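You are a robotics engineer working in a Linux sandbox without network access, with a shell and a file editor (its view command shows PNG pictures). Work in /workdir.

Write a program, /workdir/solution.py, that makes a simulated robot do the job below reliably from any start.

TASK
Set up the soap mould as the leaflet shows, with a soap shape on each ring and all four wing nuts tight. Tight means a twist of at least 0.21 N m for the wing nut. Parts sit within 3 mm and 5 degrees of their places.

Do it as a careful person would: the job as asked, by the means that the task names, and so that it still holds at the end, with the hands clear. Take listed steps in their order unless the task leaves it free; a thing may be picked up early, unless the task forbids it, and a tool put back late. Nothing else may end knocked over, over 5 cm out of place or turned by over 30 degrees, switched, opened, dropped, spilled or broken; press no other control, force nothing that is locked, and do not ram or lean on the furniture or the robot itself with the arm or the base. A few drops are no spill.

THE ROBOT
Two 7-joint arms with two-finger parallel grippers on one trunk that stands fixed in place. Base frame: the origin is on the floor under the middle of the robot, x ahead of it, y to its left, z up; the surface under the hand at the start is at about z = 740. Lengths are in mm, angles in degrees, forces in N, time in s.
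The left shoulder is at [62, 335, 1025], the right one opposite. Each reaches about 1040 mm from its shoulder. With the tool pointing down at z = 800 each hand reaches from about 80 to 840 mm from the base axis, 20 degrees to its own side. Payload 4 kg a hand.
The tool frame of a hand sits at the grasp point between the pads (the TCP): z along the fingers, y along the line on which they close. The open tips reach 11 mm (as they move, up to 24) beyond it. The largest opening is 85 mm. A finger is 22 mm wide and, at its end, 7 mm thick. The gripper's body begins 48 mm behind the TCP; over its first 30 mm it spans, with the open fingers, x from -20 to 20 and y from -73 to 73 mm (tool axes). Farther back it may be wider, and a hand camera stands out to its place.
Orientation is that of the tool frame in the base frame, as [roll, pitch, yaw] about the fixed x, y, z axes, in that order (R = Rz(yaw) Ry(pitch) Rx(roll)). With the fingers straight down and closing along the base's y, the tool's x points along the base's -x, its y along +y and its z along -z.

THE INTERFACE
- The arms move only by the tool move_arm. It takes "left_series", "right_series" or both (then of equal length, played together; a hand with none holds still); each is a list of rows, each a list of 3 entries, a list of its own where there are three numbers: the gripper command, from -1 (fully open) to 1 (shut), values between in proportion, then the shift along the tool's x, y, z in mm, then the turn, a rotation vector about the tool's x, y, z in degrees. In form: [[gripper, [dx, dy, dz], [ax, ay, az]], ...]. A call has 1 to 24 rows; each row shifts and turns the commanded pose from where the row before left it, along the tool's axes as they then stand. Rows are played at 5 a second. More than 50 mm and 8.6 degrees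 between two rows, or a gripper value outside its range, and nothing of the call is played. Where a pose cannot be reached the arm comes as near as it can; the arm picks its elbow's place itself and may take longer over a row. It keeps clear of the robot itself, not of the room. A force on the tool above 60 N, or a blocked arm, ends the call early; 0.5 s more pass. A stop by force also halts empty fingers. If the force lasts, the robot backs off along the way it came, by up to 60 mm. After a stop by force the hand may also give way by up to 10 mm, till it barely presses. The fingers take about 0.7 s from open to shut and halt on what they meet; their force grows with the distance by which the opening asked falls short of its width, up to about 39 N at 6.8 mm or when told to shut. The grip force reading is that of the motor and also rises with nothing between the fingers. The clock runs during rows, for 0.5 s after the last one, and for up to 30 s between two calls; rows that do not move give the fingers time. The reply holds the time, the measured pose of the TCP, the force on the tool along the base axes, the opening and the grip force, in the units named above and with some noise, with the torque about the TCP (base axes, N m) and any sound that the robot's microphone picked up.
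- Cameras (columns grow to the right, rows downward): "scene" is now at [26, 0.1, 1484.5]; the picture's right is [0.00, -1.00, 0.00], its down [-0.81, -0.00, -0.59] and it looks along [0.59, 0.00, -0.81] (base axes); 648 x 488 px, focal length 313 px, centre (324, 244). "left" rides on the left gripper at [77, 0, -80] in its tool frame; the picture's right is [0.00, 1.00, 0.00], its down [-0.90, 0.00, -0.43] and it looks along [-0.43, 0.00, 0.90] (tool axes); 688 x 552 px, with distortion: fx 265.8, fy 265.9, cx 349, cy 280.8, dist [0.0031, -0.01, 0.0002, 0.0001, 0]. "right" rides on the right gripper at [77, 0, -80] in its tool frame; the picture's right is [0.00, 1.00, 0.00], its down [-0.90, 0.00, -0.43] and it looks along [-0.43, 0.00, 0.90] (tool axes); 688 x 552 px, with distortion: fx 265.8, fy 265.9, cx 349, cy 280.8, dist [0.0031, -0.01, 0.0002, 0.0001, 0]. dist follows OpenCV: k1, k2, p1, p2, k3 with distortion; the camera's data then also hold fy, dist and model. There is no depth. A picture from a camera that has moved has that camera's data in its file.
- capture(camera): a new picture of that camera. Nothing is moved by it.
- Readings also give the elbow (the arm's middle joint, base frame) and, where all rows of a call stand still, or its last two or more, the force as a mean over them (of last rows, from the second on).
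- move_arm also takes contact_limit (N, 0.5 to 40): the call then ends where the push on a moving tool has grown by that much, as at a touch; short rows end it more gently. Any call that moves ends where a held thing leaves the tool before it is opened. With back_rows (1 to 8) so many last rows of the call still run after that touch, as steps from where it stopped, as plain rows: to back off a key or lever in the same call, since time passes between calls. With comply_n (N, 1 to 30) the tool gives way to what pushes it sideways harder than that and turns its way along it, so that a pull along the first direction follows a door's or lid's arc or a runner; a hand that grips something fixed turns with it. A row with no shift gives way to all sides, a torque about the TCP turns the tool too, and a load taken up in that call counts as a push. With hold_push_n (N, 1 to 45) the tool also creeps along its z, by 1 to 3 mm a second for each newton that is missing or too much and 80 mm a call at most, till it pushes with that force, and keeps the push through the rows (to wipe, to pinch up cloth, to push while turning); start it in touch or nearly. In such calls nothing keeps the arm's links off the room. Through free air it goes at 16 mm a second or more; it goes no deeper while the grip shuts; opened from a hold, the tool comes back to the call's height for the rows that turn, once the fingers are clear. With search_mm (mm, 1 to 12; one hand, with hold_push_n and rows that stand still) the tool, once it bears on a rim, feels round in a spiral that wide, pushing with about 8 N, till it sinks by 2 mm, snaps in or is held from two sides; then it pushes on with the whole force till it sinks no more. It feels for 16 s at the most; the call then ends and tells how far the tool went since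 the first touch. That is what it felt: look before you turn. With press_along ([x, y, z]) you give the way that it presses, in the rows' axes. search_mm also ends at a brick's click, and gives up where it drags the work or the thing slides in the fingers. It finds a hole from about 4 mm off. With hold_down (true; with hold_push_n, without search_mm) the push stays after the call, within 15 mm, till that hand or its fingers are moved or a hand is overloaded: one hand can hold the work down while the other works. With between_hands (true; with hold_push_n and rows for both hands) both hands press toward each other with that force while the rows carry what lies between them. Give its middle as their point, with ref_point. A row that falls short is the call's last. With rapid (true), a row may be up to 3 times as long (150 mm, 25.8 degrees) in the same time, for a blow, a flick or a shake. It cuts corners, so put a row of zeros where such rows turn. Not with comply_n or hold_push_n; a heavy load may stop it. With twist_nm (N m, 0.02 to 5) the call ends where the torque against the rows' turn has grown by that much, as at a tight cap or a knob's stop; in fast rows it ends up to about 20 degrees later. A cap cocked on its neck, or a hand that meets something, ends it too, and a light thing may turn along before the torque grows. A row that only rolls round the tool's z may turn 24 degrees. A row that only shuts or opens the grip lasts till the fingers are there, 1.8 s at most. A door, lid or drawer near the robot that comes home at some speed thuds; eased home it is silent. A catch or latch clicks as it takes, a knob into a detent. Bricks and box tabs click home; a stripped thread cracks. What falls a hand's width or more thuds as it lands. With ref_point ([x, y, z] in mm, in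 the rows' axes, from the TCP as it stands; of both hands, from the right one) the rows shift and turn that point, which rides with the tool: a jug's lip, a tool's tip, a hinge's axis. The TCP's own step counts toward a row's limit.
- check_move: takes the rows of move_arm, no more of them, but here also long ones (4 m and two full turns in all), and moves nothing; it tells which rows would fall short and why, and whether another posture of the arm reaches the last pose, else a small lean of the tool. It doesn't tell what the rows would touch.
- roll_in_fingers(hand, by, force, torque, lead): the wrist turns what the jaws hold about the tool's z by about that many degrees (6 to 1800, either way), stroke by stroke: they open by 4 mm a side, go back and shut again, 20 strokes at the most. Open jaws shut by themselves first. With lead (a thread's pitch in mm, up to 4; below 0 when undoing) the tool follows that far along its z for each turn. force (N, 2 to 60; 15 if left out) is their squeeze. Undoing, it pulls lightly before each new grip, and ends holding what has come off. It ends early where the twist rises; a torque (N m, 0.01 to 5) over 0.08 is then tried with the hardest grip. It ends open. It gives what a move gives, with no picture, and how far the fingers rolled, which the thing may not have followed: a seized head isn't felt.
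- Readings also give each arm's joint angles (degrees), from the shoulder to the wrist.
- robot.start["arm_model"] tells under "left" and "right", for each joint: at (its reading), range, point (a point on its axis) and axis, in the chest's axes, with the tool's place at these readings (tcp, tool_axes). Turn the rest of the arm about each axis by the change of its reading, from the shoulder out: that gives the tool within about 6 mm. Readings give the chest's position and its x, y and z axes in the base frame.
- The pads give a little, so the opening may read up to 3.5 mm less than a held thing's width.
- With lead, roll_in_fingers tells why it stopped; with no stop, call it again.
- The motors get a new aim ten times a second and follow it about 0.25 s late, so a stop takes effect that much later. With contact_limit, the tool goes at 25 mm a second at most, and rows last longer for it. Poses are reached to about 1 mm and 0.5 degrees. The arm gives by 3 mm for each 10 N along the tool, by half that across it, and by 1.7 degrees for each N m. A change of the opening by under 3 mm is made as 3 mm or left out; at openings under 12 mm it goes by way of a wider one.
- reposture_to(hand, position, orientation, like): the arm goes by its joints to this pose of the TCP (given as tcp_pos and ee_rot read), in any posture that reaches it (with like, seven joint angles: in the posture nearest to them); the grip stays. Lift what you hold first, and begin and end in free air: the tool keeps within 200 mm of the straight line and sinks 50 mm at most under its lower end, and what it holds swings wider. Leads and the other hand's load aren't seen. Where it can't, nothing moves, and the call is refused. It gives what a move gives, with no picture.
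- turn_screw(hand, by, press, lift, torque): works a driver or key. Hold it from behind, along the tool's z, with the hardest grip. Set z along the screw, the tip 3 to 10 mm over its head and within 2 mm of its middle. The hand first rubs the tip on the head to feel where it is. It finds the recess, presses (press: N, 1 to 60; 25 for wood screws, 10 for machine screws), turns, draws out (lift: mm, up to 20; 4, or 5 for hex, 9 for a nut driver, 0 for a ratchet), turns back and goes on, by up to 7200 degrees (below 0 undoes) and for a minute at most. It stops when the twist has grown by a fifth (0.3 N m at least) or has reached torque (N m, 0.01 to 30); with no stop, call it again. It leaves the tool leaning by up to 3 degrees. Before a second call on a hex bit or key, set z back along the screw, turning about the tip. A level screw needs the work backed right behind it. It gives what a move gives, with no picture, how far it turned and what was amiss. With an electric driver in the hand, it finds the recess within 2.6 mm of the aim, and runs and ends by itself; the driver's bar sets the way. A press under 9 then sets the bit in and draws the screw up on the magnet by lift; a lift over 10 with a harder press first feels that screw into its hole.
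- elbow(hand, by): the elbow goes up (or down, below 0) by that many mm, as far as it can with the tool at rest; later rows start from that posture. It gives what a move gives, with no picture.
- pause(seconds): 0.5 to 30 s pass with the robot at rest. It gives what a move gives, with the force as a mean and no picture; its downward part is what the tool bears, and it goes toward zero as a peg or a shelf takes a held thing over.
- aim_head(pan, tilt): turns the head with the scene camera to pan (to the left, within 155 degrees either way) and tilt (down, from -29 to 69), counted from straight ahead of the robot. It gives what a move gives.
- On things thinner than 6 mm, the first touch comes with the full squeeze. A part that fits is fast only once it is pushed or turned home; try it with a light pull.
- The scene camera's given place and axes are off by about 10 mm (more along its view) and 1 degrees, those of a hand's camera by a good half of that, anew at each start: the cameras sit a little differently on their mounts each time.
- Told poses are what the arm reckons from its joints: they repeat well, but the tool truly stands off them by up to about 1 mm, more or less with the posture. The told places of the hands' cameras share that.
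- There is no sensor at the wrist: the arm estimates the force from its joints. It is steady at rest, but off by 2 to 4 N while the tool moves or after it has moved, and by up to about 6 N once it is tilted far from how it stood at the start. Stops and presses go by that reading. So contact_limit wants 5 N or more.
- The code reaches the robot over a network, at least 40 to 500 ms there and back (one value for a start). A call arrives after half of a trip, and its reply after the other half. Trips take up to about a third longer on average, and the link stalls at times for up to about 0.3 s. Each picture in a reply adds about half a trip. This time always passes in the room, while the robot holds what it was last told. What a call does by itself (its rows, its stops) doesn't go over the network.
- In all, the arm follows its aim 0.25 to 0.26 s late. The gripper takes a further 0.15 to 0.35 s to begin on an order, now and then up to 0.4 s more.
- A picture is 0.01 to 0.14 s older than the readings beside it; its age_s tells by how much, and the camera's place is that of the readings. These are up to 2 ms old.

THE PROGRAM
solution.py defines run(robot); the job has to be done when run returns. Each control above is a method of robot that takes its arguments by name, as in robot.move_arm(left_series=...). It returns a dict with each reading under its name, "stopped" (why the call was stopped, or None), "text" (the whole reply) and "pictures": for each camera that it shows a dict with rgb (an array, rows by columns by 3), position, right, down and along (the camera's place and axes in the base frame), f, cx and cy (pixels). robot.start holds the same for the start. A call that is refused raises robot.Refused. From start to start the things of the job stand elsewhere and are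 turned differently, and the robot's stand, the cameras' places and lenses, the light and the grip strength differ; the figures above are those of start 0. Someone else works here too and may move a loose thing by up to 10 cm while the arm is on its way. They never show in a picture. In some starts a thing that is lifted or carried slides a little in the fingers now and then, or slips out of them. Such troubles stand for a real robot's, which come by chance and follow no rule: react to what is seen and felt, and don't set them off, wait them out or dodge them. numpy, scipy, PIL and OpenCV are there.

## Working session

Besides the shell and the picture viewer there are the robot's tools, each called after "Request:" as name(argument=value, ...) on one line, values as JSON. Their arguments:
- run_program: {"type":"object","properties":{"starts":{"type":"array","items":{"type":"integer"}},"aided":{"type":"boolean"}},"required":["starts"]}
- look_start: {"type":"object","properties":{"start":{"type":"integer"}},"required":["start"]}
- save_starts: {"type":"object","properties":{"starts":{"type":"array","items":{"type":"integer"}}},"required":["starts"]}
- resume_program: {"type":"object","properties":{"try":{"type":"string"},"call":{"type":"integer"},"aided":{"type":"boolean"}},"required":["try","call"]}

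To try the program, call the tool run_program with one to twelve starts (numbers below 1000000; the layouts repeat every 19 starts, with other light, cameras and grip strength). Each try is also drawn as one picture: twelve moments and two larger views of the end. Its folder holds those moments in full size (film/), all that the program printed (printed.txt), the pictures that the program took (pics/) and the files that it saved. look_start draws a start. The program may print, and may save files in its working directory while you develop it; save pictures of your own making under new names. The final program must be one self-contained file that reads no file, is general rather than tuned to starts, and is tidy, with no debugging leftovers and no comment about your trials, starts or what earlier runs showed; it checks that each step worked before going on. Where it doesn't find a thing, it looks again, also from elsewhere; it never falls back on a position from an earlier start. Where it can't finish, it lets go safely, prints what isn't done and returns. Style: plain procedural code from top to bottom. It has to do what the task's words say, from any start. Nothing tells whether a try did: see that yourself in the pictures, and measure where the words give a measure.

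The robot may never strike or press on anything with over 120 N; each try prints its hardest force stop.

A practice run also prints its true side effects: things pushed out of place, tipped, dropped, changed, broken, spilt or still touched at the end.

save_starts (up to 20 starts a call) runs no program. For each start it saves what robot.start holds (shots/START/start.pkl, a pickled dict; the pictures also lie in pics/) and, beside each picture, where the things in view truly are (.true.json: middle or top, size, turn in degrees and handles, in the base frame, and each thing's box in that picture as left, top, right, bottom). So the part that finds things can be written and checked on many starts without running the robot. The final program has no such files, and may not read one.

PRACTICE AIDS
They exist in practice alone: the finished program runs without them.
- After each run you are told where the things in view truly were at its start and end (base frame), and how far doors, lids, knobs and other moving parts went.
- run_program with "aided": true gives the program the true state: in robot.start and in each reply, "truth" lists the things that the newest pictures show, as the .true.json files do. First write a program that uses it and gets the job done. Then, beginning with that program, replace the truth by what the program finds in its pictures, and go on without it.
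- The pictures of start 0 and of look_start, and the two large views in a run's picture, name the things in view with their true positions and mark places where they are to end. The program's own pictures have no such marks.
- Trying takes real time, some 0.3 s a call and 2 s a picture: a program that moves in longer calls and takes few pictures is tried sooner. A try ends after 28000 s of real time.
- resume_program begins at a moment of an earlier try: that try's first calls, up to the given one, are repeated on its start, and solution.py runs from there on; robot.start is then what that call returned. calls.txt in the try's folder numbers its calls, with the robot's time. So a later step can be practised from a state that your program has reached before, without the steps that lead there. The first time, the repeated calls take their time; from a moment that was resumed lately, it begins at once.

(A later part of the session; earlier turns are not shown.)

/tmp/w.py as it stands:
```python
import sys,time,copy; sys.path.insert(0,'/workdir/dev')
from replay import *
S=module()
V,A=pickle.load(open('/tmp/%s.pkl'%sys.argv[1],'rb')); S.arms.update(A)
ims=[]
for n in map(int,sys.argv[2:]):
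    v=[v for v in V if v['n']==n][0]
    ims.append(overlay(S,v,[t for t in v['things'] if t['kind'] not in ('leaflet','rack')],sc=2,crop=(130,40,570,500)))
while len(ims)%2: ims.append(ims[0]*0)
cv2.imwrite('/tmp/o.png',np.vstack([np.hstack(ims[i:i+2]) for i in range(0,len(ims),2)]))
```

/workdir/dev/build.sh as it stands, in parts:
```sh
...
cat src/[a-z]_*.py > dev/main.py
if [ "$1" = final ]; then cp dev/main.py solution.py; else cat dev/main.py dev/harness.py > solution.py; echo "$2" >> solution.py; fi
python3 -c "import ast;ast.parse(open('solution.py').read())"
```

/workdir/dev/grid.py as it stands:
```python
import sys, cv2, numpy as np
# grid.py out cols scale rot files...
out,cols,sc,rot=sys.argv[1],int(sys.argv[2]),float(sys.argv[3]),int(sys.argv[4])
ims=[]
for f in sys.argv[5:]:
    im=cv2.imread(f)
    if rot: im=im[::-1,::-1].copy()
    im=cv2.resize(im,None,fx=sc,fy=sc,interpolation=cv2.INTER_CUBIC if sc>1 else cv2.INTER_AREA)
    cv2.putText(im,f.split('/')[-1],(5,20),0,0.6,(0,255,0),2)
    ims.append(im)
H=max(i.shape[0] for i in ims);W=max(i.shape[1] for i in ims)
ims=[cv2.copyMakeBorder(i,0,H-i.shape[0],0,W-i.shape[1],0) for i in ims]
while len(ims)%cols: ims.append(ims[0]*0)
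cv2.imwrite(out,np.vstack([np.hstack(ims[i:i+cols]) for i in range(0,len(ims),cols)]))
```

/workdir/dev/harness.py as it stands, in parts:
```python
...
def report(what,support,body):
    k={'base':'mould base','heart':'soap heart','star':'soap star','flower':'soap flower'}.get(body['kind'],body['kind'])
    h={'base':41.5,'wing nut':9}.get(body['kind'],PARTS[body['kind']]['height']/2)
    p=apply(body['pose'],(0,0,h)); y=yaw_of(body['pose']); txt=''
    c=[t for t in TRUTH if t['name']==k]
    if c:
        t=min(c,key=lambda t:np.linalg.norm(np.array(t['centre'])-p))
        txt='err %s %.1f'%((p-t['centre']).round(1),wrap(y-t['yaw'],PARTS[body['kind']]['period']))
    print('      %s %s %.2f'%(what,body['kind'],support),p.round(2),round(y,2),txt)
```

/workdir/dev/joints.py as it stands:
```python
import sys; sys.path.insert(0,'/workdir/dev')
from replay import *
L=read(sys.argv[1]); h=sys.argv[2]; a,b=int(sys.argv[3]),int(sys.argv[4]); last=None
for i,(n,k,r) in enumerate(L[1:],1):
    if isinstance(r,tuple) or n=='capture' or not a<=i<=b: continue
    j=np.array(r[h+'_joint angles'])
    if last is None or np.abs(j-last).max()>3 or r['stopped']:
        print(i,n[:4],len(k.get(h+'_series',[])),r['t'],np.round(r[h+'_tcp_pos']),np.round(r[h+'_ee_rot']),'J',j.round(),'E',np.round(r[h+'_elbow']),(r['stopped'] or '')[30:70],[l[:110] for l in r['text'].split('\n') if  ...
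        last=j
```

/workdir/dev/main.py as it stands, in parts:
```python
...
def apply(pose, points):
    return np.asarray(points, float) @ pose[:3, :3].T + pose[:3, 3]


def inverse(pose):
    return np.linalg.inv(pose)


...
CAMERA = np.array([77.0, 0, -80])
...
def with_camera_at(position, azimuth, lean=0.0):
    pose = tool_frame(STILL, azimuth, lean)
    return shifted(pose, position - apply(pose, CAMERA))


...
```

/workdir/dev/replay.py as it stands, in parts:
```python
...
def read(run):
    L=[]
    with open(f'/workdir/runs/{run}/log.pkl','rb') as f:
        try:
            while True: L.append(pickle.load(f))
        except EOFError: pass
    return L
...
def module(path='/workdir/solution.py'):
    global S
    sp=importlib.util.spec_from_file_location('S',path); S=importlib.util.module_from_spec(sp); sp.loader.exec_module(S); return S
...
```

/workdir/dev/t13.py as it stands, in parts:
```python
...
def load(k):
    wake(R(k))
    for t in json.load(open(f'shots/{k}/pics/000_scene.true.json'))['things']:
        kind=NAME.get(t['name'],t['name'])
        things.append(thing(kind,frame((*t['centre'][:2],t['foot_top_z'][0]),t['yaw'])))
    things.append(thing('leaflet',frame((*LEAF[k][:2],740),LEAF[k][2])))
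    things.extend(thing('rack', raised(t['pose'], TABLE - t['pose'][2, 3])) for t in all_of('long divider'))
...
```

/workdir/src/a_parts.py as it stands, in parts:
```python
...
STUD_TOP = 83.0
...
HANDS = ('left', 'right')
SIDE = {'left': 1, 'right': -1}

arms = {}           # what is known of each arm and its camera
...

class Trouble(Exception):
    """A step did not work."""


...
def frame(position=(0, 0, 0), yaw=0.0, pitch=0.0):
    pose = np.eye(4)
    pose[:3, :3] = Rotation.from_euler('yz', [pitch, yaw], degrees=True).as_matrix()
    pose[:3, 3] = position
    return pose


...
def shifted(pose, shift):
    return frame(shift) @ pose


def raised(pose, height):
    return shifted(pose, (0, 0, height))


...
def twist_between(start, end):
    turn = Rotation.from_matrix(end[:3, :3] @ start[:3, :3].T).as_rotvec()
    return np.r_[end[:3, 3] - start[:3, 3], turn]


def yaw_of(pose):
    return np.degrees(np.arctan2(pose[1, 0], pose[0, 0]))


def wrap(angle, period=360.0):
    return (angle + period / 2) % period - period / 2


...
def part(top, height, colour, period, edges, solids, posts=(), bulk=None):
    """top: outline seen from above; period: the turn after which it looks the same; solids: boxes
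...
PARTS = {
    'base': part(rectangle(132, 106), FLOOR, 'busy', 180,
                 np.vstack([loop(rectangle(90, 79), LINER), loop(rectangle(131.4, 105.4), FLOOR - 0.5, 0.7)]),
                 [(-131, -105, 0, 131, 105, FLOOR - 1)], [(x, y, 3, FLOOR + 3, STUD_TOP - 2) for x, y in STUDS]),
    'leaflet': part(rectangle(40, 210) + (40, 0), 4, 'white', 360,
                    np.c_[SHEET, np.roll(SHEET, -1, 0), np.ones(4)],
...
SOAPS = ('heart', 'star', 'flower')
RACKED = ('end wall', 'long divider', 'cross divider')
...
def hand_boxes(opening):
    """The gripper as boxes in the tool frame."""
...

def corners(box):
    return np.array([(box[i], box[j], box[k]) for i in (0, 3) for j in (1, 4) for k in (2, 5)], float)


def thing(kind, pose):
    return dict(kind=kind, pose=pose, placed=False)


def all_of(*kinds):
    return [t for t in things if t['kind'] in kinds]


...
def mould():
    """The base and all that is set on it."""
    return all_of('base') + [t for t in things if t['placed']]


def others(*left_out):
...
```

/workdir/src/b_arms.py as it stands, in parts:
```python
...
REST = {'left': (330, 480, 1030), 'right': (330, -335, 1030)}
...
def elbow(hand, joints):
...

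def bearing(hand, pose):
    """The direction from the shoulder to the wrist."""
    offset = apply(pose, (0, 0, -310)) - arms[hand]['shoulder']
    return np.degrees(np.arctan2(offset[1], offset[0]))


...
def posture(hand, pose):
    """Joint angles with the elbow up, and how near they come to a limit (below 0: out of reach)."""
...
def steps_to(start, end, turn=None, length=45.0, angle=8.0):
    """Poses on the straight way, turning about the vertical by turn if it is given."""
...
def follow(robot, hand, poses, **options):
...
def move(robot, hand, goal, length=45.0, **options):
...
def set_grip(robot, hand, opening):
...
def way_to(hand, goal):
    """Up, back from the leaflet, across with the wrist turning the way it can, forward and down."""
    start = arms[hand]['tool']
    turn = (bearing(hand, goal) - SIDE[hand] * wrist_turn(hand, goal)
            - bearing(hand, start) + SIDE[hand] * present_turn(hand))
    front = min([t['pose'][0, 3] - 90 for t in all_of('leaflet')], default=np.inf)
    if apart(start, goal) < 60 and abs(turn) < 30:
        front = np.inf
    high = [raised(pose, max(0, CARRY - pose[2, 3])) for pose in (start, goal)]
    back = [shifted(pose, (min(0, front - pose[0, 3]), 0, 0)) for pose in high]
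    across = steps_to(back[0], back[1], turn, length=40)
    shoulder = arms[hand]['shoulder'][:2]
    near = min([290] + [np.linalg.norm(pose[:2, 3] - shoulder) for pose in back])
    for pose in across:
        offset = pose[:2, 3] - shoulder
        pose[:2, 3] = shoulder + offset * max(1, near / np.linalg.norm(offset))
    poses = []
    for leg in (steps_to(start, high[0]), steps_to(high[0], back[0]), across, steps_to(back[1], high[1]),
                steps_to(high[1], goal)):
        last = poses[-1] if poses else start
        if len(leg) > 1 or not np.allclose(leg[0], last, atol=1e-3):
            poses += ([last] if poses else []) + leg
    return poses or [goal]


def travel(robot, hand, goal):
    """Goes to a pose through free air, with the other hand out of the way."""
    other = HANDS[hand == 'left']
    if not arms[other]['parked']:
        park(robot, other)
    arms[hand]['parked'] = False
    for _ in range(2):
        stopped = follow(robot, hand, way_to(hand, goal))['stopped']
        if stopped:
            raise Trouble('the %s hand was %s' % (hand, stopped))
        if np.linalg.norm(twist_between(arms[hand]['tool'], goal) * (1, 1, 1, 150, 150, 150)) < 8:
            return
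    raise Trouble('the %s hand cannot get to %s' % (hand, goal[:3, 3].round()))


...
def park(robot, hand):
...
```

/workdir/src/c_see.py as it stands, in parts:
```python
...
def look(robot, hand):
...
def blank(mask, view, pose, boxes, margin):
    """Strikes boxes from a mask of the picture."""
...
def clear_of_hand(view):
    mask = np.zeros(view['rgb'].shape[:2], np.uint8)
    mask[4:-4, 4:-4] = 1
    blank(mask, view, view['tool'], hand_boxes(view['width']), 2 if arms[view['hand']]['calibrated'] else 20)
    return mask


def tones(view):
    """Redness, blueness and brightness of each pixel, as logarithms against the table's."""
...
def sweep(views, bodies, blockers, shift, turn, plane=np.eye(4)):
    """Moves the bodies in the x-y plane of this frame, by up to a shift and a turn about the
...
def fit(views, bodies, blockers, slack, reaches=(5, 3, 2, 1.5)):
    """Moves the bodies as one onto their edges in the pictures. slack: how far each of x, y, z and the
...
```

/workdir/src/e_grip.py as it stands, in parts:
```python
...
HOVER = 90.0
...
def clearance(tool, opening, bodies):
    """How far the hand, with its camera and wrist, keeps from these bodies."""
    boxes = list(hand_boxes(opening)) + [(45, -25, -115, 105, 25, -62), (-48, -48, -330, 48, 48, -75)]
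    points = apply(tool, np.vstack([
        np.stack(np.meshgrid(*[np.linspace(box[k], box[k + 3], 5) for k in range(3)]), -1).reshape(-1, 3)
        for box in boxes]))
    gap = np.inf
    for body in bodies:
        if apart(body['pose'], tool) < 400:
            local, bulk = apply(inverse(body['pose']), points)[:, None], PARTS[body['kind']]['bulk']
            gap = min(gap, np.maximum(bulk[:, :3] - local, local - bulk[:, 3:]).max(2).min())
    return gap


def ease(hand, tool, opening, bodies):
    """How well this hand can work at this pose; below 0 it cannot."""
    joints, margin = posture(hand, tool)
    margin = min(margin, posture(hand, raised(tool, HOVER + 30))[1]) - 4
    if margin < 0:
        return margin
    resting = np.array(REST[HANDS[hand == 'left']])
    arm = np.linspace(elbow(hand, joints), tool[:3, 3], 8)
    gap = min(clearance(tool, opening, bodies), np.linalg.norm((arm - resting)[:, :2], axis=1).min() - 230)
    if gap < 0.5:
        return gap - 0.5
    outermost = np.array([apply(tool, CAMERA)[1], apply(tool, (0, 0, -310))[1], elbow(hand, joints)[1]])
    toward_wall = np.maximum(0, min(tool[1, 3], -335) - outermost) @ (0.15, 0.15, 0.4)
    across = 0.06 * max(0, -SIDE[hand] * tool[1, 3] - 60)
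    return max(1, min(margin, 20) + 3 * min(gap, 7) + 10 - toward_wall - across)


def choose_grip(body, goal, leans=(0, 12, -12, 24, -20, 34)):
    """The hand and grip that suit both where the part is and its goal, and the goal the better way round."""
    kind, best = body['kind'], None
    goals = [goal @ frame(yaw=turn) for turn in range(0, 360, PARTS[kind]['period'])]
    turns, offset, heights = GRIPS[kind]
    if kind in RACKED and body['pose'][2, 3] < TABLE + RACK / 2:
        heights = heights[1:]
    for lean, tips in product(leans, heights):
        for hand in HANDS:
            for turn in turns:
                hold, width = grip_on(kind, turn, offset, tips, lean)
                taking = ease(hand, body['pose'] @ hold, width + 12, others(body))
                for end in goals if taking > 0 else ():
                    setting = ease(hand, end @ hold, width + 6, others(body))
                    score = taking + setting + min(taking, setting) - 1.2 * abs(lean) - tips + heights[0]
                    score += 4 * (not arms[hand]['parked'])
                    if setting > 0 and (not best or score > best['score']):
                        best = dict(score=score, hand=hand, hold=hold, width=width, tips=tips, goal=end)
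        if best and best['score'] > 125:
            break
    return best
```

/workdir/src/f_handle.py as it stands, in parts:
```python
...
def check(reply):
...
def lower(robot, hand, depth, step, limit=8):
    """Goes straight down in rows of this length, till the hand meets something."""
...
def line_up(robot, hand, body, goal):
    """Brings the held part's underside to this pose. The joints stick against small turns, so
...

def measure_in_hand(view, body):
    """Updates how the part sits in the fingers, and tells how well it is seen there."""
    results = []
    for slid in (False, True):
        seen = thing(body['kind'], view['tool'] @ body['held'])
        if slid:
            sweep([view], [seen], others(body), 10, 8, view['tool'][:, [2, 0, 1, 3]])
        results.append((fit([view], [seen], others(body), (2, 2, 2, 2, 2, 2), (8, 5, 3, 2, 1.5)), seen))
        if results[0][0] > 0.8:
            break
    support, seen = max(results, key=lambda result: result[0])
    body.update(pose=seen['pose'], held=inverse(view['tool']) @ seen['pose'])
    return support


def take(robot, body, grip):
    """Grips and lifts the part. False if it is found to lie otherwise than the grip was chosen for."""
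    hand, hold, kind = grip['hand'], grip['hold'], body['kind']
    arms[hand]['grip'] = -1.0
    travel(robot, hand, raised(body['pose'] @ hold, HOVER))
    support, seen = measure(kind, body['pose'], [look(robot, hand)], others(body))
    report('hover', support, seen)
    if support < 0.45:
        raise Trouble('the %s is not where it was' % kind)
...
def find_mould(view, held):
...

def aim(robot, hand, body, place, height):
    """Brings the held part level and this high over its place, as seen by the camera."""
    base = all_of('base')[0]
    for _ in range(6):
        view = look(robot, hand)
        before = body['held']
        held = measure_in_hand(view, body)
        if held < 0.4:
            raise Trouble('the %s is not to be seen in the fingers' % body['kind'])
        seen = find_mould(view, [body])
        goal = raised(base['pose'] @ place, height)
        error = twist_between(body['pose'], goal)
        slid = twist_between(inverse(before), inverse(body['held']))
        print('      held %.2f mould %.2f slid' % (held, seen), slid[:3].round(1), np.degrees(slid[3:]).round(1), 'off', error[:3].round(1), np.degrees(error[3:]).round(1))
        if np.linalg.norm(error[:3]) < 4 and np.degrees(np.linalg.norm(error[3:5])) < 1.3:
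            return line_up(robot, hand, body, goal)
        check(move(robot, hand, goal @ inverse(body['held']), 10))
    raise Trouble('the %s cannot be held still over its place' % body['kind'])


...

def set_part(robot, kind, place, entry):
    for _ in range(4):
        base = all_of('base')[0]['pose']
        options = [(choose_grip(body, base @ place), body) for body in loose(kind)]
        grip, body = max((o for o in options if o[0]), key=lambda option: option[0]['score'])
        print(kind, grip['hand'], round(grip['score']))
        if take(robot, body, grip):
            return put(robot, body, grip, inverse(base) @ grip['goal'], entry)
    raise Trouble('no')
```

```bash
cd /workdir && cat > /tmp/t.py <<'E'
import sys; sys.path.insert(0,'/workdir/dev')
from replay import *
S=module()
run=sys.argv[1]; L=read(run); V,A=pickle.load(open('/tmp/%s.pkl'%run,'rb'))
for v in V:
    if v['n']<int(sys.argv[2]): continue
    r=L[v['n']][2]
    for t in r['truth']:
        if np.linalg.norm(np.array(t['centre'])-v['tool'][:3,3])<60 and 'divider' in t['name']:
            print(v['n'],v['width'],r['right_ee_rot'],t['name'],'in tool',S.apply(S.inverse(v['tool']),t['centre']),{k:t[k] for k in t if k in('centre','size','foot_top_z','tilt')})
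print(t)
E
python3 /tmp/t.py 012_start10 160; python3 /tmp/t.py 012_start13 160;  python3 dev/joints.py 012_start13 right 190 210; python3 dev/grid.py /tmp/o.png 5 0.55 0 $(for k in 0 1 2 3 4 5 6 7 8 9 11 12 14 15 16; do echo shots/$k/pics/000_scene.png; done)
```

```text
190 move 1 295.5 [ 409. -326.  786.] [-180.    0.   85.] J [ -8.  33. -11. 124.  14.  25.  70.] E [ 283. -366. 1380.]  []
191 move 3 296.7 [ 410. -326.  806.] [-180.    0.   85.] J [ -9.  30. -13. 123.  13.  29.  71.] E [ 264. -369. 1391.]  []
192 move 13 299.9 [520. -46. 885.] [180.   0. 100.] J [ 21.  41. -19.  80.  15.  62.  57.] E [ 319. -237. 1343.]  []
195 move 5 302.8 [520. -47. 840.] [-180.    5.  101.] J [ 25.  46. -16.  80.  18.  60.  54.] E [ 334. -208. 1320.]  []
204 move 19 310.3 [521. -48. 834.] [-179.    5.  101.] J [ 25.  46. -16.  80.  18.  59.  54.] E [ 337. -207. 1317.]  the force on the tool changed by as muc []
205 move 3 314.6 [521. -48. 812.] [-179.   12.  100.] J [ 31.  50. -12.  77.  22.  62.  49.] E [ 339. -171. 1297.]  it sank and bears again, or is held fro ['the right tool went since the first touch: [0.3, 0.7, -13.6]']Traceback (most recent call last):
  File "/tmp/t.py", line 10, in <module>
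    print(v['n'],v['width'],r['right_ee_rot'],t['name'],'in tool',S.apply(S.inverse(v['tool']),t['centre']),{k:t[k] for k in t if k in('centre','size','foot_top_z','tilt')})
                            ~^^^^^^^^^^^^^^^^
KeyError: 'right_ee_rot'
Traceback (most recent call last):
  File "/tmp/t.py", line 10, in <module>
    print(v['n'],v['width'],r['right_ee_rot'],t['name'],'in tool',S.apply(S.inverse(v['tool']),t['centre']),{k:t[k] for k in t if k in('centre','size','foot_top_z','tilt')})
                            ~^^^^^^^^^^^^^^^^
KeyError: 'right_ee_rot'
```

View /tmp/o.png

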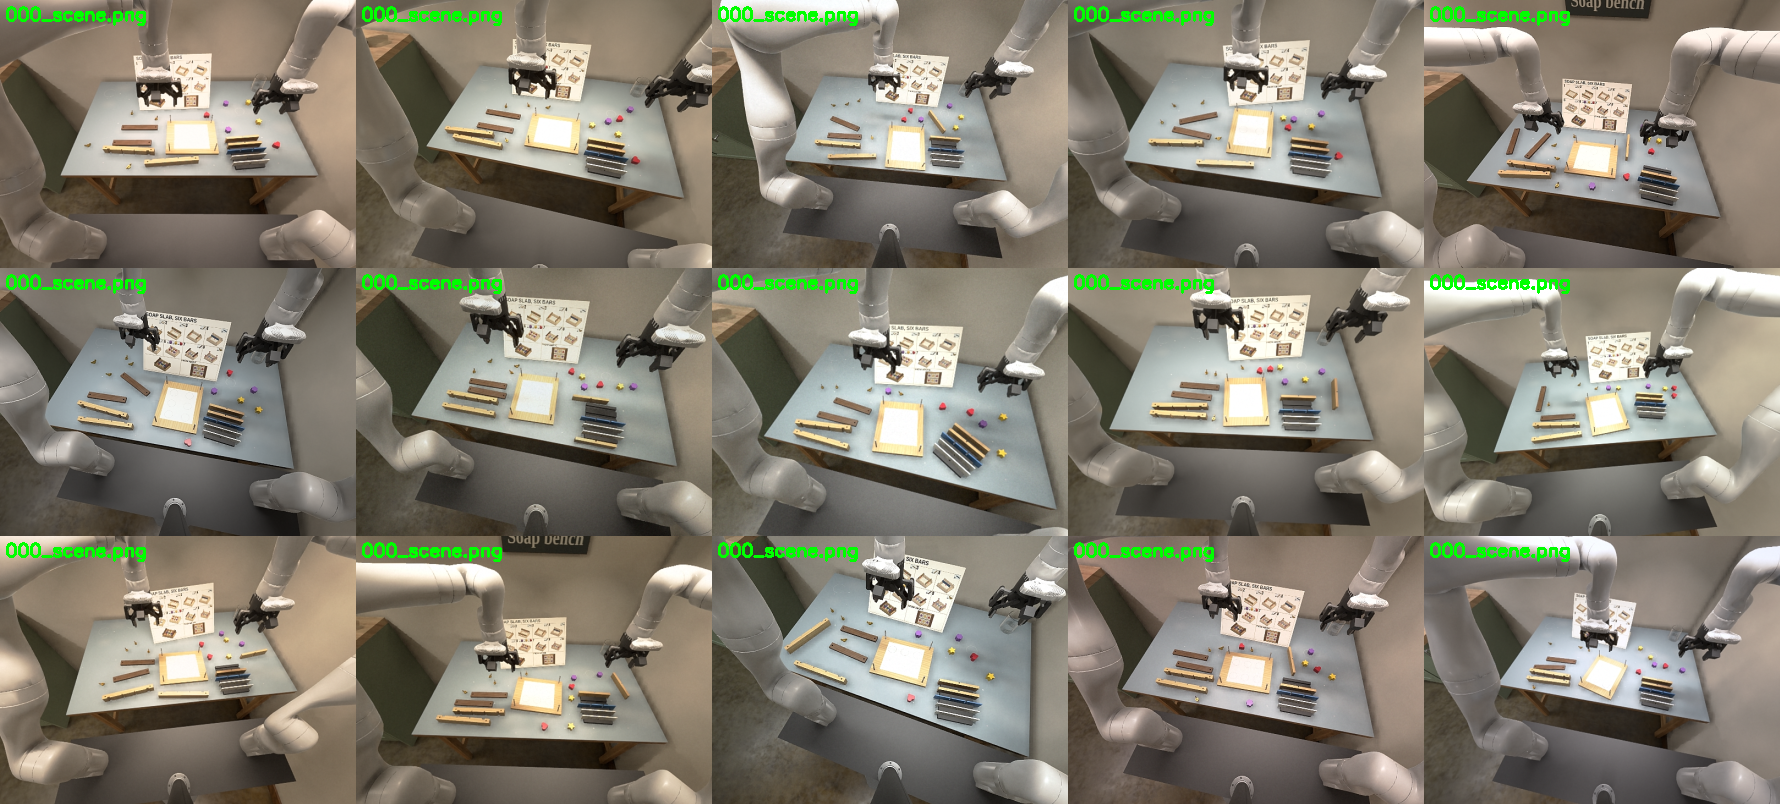

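```bash
cd /workdir && sed -i "s/r\['right_ee_rot'\]/L[v['n']-1][2]['right_ee_rot']/" /tmp/t.py; python3 /tmp/t.py 012_start10 160; python3 /tmp/t.py 012_start13 160
```

```text
167 16.4 [-179.7, -0.2, 94.3] long divider in tool [ 0.04  1.12 58.2 ] {'centre': [397.0, -286.0, 768.0], 'size': [190.0, 4.0, 40.0], 'tilt': 0, 'foot_top_z': [748.0, 788.0]}
174 4.0 [-179.9, 0.0, 88.8] long divider in tool [ 0.59 -0.38 18.1 ] {'centre': [526.0, -34.0, 868.0], 'size': [190.0, 4.0, 40.0], 'tilt': 0, 'foot_top_z': [848.0, 888.0]}
177 4.0 [179.7, 5.0, 88.2] long divider in tool [ 0.64  0.14 17.51] {'centre': [526.0, -34.0, 822.0], 'size': [190.0, 4.0, 40.0], 'tilt': 5, 'foot_top_z': [793.0, 850.0]}
197 4.0 [-179.9, 0.1, 178.2] cross divider in tool [-21.16   0.6   18.54] {'centre': [527.0, -3.0, 868.0], 'size': [168.0, 4.0, 40.0], 'tilt': 0, 'foot_top_z': [848.0, 889.0]}
200 4.0 [179.8, -0.1, 178.2] cross divider in tool [-21.73   0.22  18.16] {'centre': [528.0, -4.0, 819.0], 'size': [168.0, 4.0, 40.0], 'tilt': 0, 'foot_top_z': [799.0, 839.0]}
203 4.0 [179.2, 0.9, 178.7] cross divider in tool [-21.53  -0.36  17.94] {'centre': [528.0, -4.0, 817.0], 'size': [168.0, 4.0, 40.0], 'tilt': 1, 'foot_top_z': [795.0, 838.0]}
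209 4.0 [179.5, 1.5, 176.9] long divider in tool [-21.8 -31.9  32.2] {'centre': [527.0, -36.0, 778.0], 'size': [190.0, 4.0, 40.0], 'tilt': 0, 'foot_top_z': [758.0, 798.0]}
209 4.0 [179.5, 1.5, 176.9] cross divider in tool [-20.59   0.22  12.45] {'centre': [527.0, -4.0, 798.0], 'size': [168.0, 4.0, 40.0], 'tilt': 15, 'foot_top_z': [758.0, 839.0]}
212 4.0 [179.5, 1.2, 178.0] cross divider in tool [-19.94   0.6   12.03] {'centre': [521.0, -2.0, 831.0], 'size': [168.0, 4.0, 40.0], 'tilt': 14, 'foot_top_z': [791.0, 871.0]}
215 4.0 [179.5, -5.3, 178.9] cross divider in tool [-20.15  -0.45  12.49] {'centre': [527.0, -2.0, 830.0], 'size': [168.0, 4.0, 40.0], 'tilt': 8, 'foot_top_z': [799.0, 861.0]}
{'name': 'soap heart', 'centre': [543.0, -366.0, 752.0], 'size': [34.0, 31.0, 24.0], 'yaw': -87.0, 'tilt': 0, 'foot_top_z': [740.0, 764.0]}
163 15.6 [-179.8, 0.1, 85.1] long divider in tool [-1.44 -1.37 58.21] {'centre': [438.0, -351.0, 768.0], 'size': [190.0, 4.0, 40.0], 'tilt': 0, 'foot_top_z': [748.0, 788.0]}
170 4.0 [-179.9, -0.3, 10.8] long divider in tool [-0.17  1.45 19.1 ] {'centre': [494.0, -75.0, 867.0], 'size': [190.0, 4.0, 40.0], 'tilt': 0, 'foot_top_z': [846.0, 887.0]}
173 4.0 [179.7, -2.5, 10.3] long divider in tool [ 0.4   1.55 18.84] {'centre': [494.0, -76.0, 824.0], 'size': [190.0, 4.0, 40.0], 'tilt': 2, 'foot_top_z': [800.0, 848.0]}
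194 4.0 [179.7, 0.3, 99.9] cross divider in tool [-22.87  -0.55  18.62] {'centre': [524.0, -69.0, 867.0], 'size': [168.0, 4.0, 40.0], 'tilt': 0, 'foot_top_z': [847.0, 888.0]}
197 4.0 [-179.5, 5.0, 100.6] cross divider in tool [-22.71   0.11  18.15] {'centre': [525.0, -71.0, 824.0], 'size': [168.0, 4.0, 40.0], 'tilt': 5, 'foot_top_z': [797.0, 851.0]}
{'name': 'soap heart', 'centre': [717.0, -254.0, 752.0], 'size': [34.0, 31.0, 24.0], 'yaw': -89.0, 'tilt': 0, 'foot_top_z': [740.0, 764.0]}
```

```bash
cd /workdir && cat > dev/slides.py <<'E'
import sys; sys.path.insert(0,'/workdir/dev')
from replay import *
from scipy.spatial.transform import Rotation as R
for run in sys.argv[1:]:
    L=read(run); last=L[0]; prev=None; out=[]
    for n,(m,k,r) in enumerate(L[1:],1):
        if isinstance(r,tuple): continue
        if m!='capture': last=r; continue
        h=k['camera']
        if h=='scene': continue
        p=np.array(last[h+'_tcp_pos']); Q=R.from_euler('xyz',last[h+'_ee_rot'],degrees=True).as_matrix()
        c=[t for t in r.get('truth',[]) if np.linalg.norm(t['centre']-p)<45 and t['name']!='mould base']
        if last[h+'_gripper_force']>8 and c:
            t=min(c,key=lambda t:np.linalg.norm(t['centre']-p))
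            if prev!=t['name']: out.append('\n  %d %s'%(n,t['name']))
            prev=t['name']
            out.append('%s t%d/%d'%(np.round(Q.T@(t['centre']-p)).astype(int).tolist(),t['tilt'],round(np.degrees(np.arccos(min(1,-Q[2,2]))))))
        else: prev=None
    print(run,*out)
E
python3 dev/slides.py 011_start13 011_start10 012_start13 012_start10 012_start5; python3 /tmp/w.py 012_start10 177 200
```

```text
011_start13 
  66 long wall [-9, 0, 16] t1/0 [-9, 0, 16] t0/1 
  92 long wall [-9, 0, 16] t0/0 [-9, 0, 16] t0/0 
  118 end wall [0, 0, 27] t1/0 [0, 0, 27] t2/2 
  148 end wall [0, 0, 19] t0/0 [0, -1, 19] t0/0 
  175 long divider [0, 1, 22] t1/0 [0, 2, 21] t3/3 
  201 cross divider [-23, -1, 23] t5/0 [-23, -1, 24] t4/0 
  225 cross divider [-22, 0, 21] t4/0 [-23, -1, 21] t3/1 [-22, 0, 24] t13/1
011_start10 
  65 long wall [-10, 1, 16] t1/0 [-10, 0, 16] t0/1 
  90 long wall [-10, 0, 16] t0/0 [-11, 1, 15] t0/1 
  117 end wall [-1, -1, 18] t0/0 [0, -1, 19] t0/0 
  144 end wall [0, 0, 18] t0/0 [-1, 0, 18] t0/0 
  169 long divider [0, 0, 19] t0/0 [0, 0, 19] t0/0
012_start13 
  65 long wall [-9, 0, 16] t0/0 [-8, 0, 16] t0/0 
  90 long wall [-9, 0, 17] t0/0 [-9, 0, 17] t0/0 
  118 end wall [1, 0, 25] t0/0 [1, 0, 25] t2/1 
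  142 end wall [0, 0, 18] t0/0 [0, 0, 18] t1/0 
  170 long divider [0, 1, 19] t0/0 [0, 2, 19] t2/3 
  194 cross divider [-23, -1, 19] t0/0 [-23, 0, 18] t5/5
012_start10 
  66 long wall [-10, 0, 16] t1/0 [-10, -1, 16] t1/0 
  94 long wall [-10, 0, 17] t0/0 [-9, -1, 16] t0/0 
  120 end wall [0, -1, 19] t0/0 [1, 0, 19] t1/1 
  148 end wall [1, 0, 19] t0/0 [2, 0, 19] t0/0 
  174 long divider [1, 0, 18] t0/0 [1, 0, 18] t5/5 
  197 cross divider [-21, 1, 19] t0/0 [-22, 0, 18] t0/0 [-22, 0, 18] t1/1 [-21, 0, 12] t15/2 [-20, 1, 12] t14/1 [-20, 0, 12] t8/5
012_start5 
  66 long wall [-8, 0, 20] t0/12 [-9, 0, 20] t0/12
```

View /tmp/o.png

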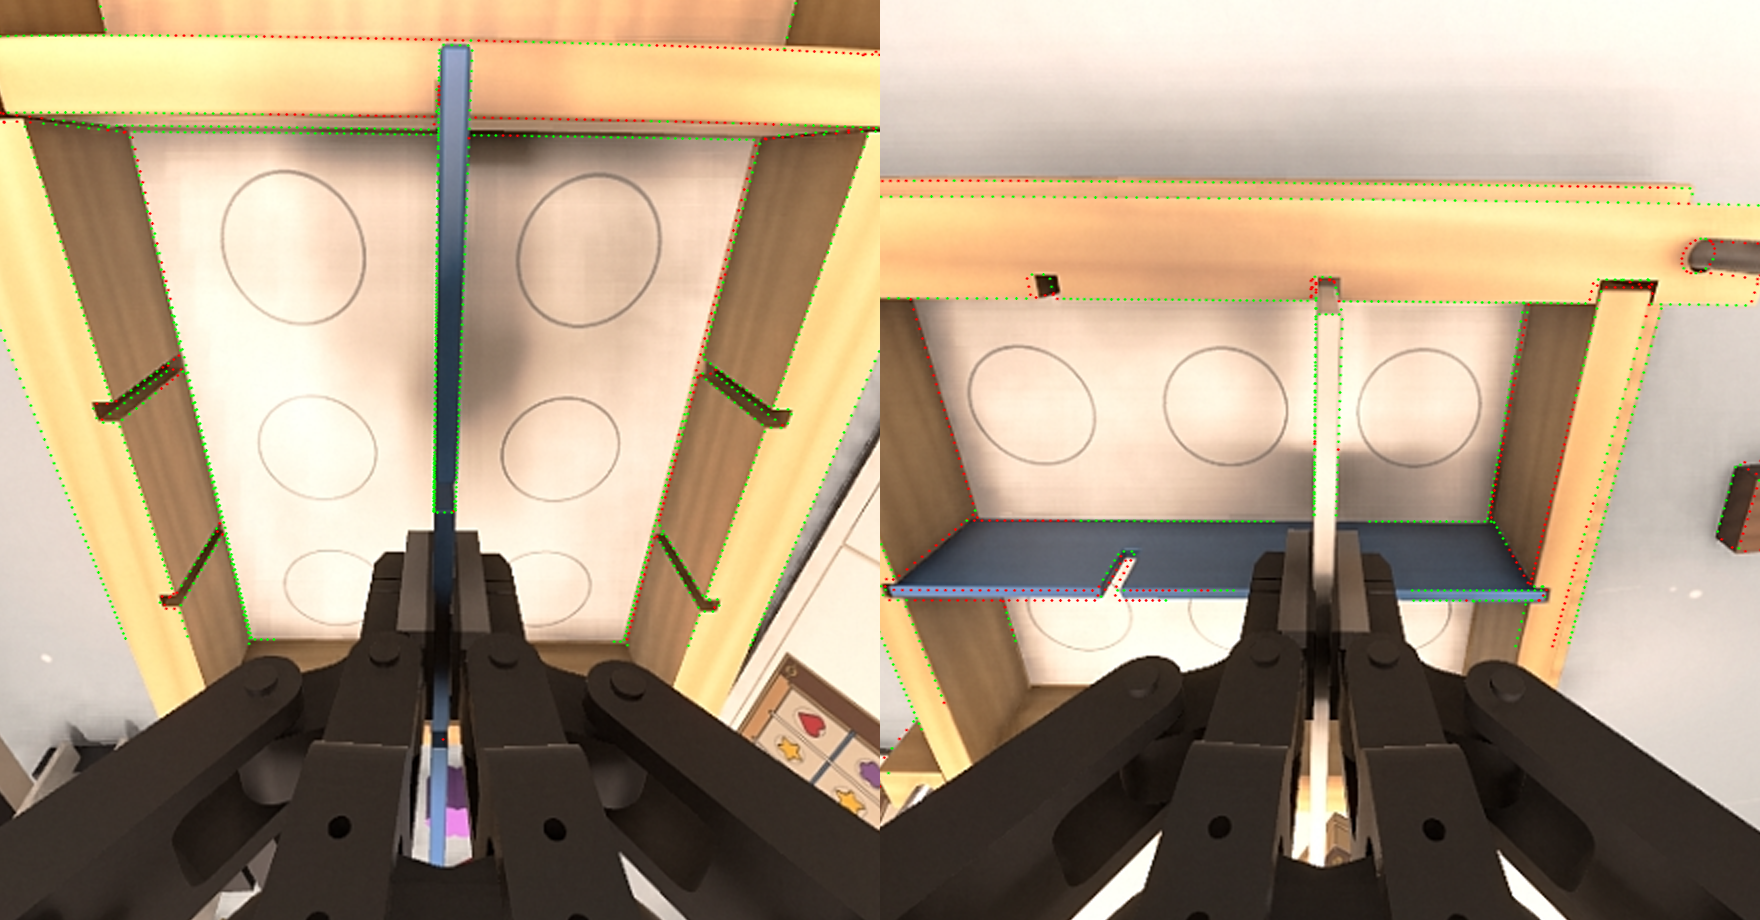

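```bash
cd /workdir && python3 - <<'E'
p='src/a_parts.py'; s=open(p).read()
s=s.replace('''def corners(box):''','''WRIST_BOXES = np.array([(45, -25, -115, 105, 25, -62), (-48, -48, -330, 48, 48, -75)])


def corners(box):''')
s=s.replace('''class Trouble(''','''class Trouble(''').replace("SIDE = {'left': 1, 'right': -1}","SIDE = {'left': 1, 'right': -1}\nOTHER = {'left': 'right', 'right': 'left'}")
open(p,'w').write(s)

p='src/b_arms.py'; s=open(p).read()
s=s.replace("HANDS[hand == 'left']","OTHER[hand]")
s=s.replace('''def bearing(hand, pose):
    """The direction from the shoulder to the wrist."""
    offset = apply(pose, (0, 0, -310)) - arms[hand]['shoulder']
''','''def wrist(pose):
    return apply(pose, (0, 0, -310))


def bearing(hand, pose):
    """The direction from the shoulder to the wrist."""
    offset = wrist(pose) - arms[hand]['shoulder']
''')
s=s.replace('''    near = min([290] + [np.linalg.norm(pose[:2, 3] - shoulder) for pose in back])
    for pose in across:
        offset = pose[:2, 3] - shoulder
        pose[:2, 3] = shoulder + offset * max(1, near / np.linalg.norm(offset))
''','''    near = min([270] + [np.linalg.norm(wrist(pose)[:2] - shoulder) for pose in back])
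    for pose in across:
        offset = wrist(pose)[:2] - shoulder
        pose[:2, 3] += offset * max(0, near / np.linalg.norm(offset) - 1)
''')
s=s.replace("across = steps_to(back[0], back[1], turn, length=40)","across = steps_to(back[0], back[1], turn, length=30)")
s=s.replace('''def travel(robot, hand, goal):
    """Goes to a pose through free air, with the other hand out of the way."""
    other = OTHER[hand]
    if not arms[other]['parked']:
        park(robot, other)
''','''def travel(robot, hand, goal, alone=True):
    """Goes to a pose through free air, with the other hand out of the way."""
    if alone and not arms[OTHER[hand]]['parked']:
        park(robot, OTHER[hand])
''')
open(p,'w').write(s)

p='src/c_see.py'; s=open(p).read()
s=s.replace('''    return mask


def tones''','''    other = arms[OTHER[view['hand']]]
    blank(mask, view, other['tool'], np.vstack([hand_boxes(other['width']), WRIST_BOXES]), 2)
    return mask


def tones''')
open(p,'w').write(s)

p='src/e_grip.py'; s=open(p).read()
s=s.replace("boxes = list(hand_boxes(opening)) + [(45, -25, -115, 105, 25, -62), (-48, -48, -330, 48, 48, -75)]","boxes = np.vstack([hand_boxes(opening), WRIST_BOXES])")
a=s.index("def ease("); b=s.index("def choose_grip")
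s=s[:a]+'''def footprint(hand, joints, tool):
    """Points under the forearm and the hand."""
    return np.vstack([np.linspace(elbow(hand, joints), wrist(tool), 6), tool[:3, 3]])[:, :2]


def ease(hand, tool, opening, bodies, other_arm=None):
    """How well this hand can work at this pose; below 0 it cannot."""
    joints, margin = posture(hand, tool)
    margin = min(margin, posture(hand, raised(tool, HOVER + 30))[1]) - 4
    if margin < 0:
        return margin
    other_arm = np.array([REST[OTHER[hand]][:2]]) if other_arm is None else other_arm
    gap = np.linalg.norm(footprint(hand, joints, tool)[:, None] - other_arm, axis=2).min() - 230
    gap = min(gap, clearance(tool, opening, bodies))
    if gap < 0.5:
        return gap - 0.5
    outermost = np.array([apply(tool, CAMERA)[1], wrist(tool)[1], elbow(hand, joints)[1]])
    toward_wall = np.maximum(0, min(tool[1, 3], -335) - outermost) @ (0.15, 0.15, 0.4)
    across = 0.06 * max(0, -SIDE[hand] * tool[1, 3] - 60)
    return max(1, min(margin, 20) + 3 * min(gap, 7) + 10 - toward_wall - across)


'''+s[b:]
open(p,'w').write(s)

p='src/f_handle.py'; s=open(p).read()
a=s.index("def measure_in_hand("); b=s.index("def take(")
s=s[:a]+'''def watch(robot, hand, target):
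    """Posts this hand's camera to see an upright plate from the side. False if there is no room."""
    busy = arms[OTHER[hand]]
    other_arm, options = footprint(OTHER[hand], busy['joints'], busy['tool']), []
    for direction, (distance, lean) in product(range(0, 360, 15), ((350, 0), (370, -25))):
        broadside = abs(np.sin(np.radians(direction - yaw_of(target))))
        pose = with_camera_at(apply(frame(target[:3, 3], direction), (distance, 0, 240)), direction, lean)
        if broadside > 0.45 and SIDE[hand] * (pose[1, 3] - target[1, 3]) > 0:
            score = ease(hand, pose, 85, things, other_arm)
            if score > 25:
                options.append((score + 15 * broadside, pose))
    if options:
        travel(robot, hand, max(options, key=lambda option: option[0])[1], alone=False)
    return bool(options)


def side_view(robot, hand, held):
    """A picture from the watching hand, its pose set right by the mould in it; none if that does not show."""
    view, seen = look(robot, hand), [dict(t) for t in mould()]
    sweep([view], seen, [held], 5, 1)
    support = fit([view], seen, [held], (5, 5, 2, 0.2, 0.2, 3))
    print('      side view %.2f' % support, twist_between(all_of('base')[0]['pose'], seen[0]['pose'])[:3].round(1))
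    view['pose'] = all_of('base')[0]['pose'] @ inverse(seen[0]['pose']) @ view['pose']
    return [view] if support > 0.45 else []


def measure_in_hand(views, body):
    """Updates how the part sits in the fingers, and tells how well it is seen there. The hand's own
    camera, whose view comes first, cannot tell the height and tilt of a thin part."""
    tool, results = views[0]['tool'], []
    edge_on = body['kind'] in RACKED and len(views) == 1
    slack = (1, 1, 0.02, 0.02, 0.02, 1) if edge_on else (2, 2, 2, 2, 2, 2)
    for shift, turn in ((0, 0), (10, 8), (14, 22))[:1 if edge_on else 3]:
        seen = thing(body['kind'], tool @ body['held'])
        if shift:
            sweep(views[-1:], [seen], others(body), shift, turn, tool[:, [2, 0, 1, 3]])
        fit(views, [seen], others(body), slack, (8, 5, 3, 2, 1.5))
        results.append((np.mean([fit([view], [dict(seen)], others(body), np.zeros(6), (1.5,)) for view in views]), seen))
        if results[0][0] > 0.8:
            break
    support, seen = max(results, key=lambda result: result[0])
    body.update(pose=seen['pose'], held=inverse(tool) @ seen['pose'])
    return support


'''+s[b:]
a=s.index("def aim("); b=s.index("def set_part(")
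s=s[:a]+'''def aim(robot, hand, body, place, height, watched):
    """Brings the held part level and this high over its place, as the cameras see it."""
    base = all_of('base')[0]
    for _ in range(6):
        view = look(robot, hand)
        before = body['held']
        body['pose'] = view['tool'] @ body['held']
        seen = find_mould(view, [body])
        held = measure_in_hand([view] + (side_view(robot, OTHER[hand], body) if watched else []), body)
        if held < 0.4:
            raise Trouble('the %s is not to be seen in the fingers' % body['kind'])
        goal = raised(base['pose'] @ place, height)
        error = twist_between(body['pose'], goal)
        slid = twist_between(before, body['held'])
        print('      held %.2f mould %.2f slid' % (held, seen), slid[:3].round(1), np.degrees(slid[3:]).round(1), 'off', error[:3].round(1), np.degrees(error[3:]).round(1))
        report('      ', held, body)
        if np.linalg.norm(error[:3]) < 4 and np.degrees(np.linalg.norm(error[3:5])) < 1.3:
            return line_up(robot, hand, body, goal)
        check(move(robot, hand, goal @ inverse(body['held']), 10))
    raise Trouble('the %s cannot be held still over its place' % body['kind'])


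def wiggle(robot, hand, size):
    """Sinks slowly while swaying along and across the part, so that an end that has caught slips in."""
    start = arms[hand]['tool']
    phases = np.linspace(0, 2 * np.pi, 25)[1:]
    shifts = np.c_[0.8 * size * np.sin(2 * phases), size * np.sin(3 * phases), -phases]
    poses = [shifted(start, shift) for shift in apply(frame(yaw=yaw_of(start)), shifts)]
    stopped = follow(robot, hand, poses, contact_limit=12)['stopped']
    if stopped:
        move(robot, hand, shifted(start, (0, 0, arms[hand]['tool'][2, 3] - start[2, 3] + 1)))
    print('      wiggle', size, (arms[hand]['tool'][:3, 3] - start[:3, 3]).round(1), bool(stopped), arms[hand]['force'], arms[hand]['torque'])


def feel_home(robot, hand, body, place, entry):
    """Lowers the held part to its place. False if it stays caught on the way."""
    arm = arms[hand]
    home = (all_of('base')[0]['pose'] @ place @ inverse(body['held']))[2, 3]
    for height, size in ((entry - 2, 1.5), (-2.5, 1.5), (-2.5, 2.2), (-2.5, 3), (-2.5, 0)):
        lower(robot, hand, arm['tool'][2, 3] - home - height, 2.5)
        print('      lowered to %.1f' % (arm['tool'][2, 3] - home), arm['force'], arm['torque'])
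        if arm['tool'][2, 3] - home < 3:
            return True
        if size and body['kind'] not in SOAPS:
            wiggle(robot, hand, size)
    return False


def put(robot, body, grip, place, entry):
    """entry: how far over its place the part's underside first meets the mould."""
    hand, kind, base = grip['hand'], body['kind'], all_of('base')[0]
    goal = base['pose'] @ place @ inverse(body['held'])
    travel(robot, hand, raised(goal, max(entry + 25, STUD_TOP + 25 - place[2, 3])))
    watched = kind in RACKED and watch(robot, OTHER[hand], raised(base['pose'] @ place, entry + 20))
    for _ in range(3):
        aim(robot, hand, body, place, entry + 5, watched)
        if feel_home(robot, hand, body, place, entry):
            break
        look(robot, hand)
        check(move(robot, hand, raised(arms[hand]['tool'], goal[2, 3] + entry + 25 - arms[hand]['tool'][2, 3]), 6))
    else:
        raise Trouble('the %s does not go home' % kind)
    set_grip(robot, hand, grip['width'] + 7)
    move(robot, hand, raised(arms[hand]['tool'], HOVER), 15)
    set_grip(robot, hand, 85)
    view = look(robot, hand)
    body['pose'] = base['pose'] @ place
    seen = find_mould(view, [body])
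    body['pose'] = base['pose'] @ place
    support = fit([view], [body], mould(), (2, 2, 0.02, 0.02, 0.02, 2))
    miss = twist_between(place, inverse(base['pose']) @ body['pose'])
    print('   placed %.2f mould %.2f' % (support, seen), kind, miss[:2].round(2), np.degrees(miss[5]).round(2))
    report('', support, body)
    body.update(placed=True, pose=base['pose'] @ place)


'''+s[b:]
open(p,'w').write(s)
p='dev/harness.py'; s=open(p).read()
s=s.replace("txt='err %s %.1f'%((p-t['centre']).round(1),wrap(y-t['yaw'],PARTS[body['kind']]['period']))","txt='err %s %.1f tilt %.1f/%d'%((p-t['centre']).round(1),wrap(y-t['yaw'],PARTS[body['kind']]['period']),np.degrees(np.arccos(min(1,body['pose'][2,2]))),t['tilt'])")
s=s.replace("p.round(2),round(y,2),txt)","txt or (p.round(1),round(y,1)))")
open(p,'w').write(s)
E
grep -n "clear_of_hand" src/*.py; dev/build.sh dev
```

```text
src/c_see.py:23:    view['clear'] = clear_of_hand(view)
src/c_see.py:60:def clear_of_hand(view):
src/d_survey.py:104:            view['clear'] = clear_of_hand(view)
```

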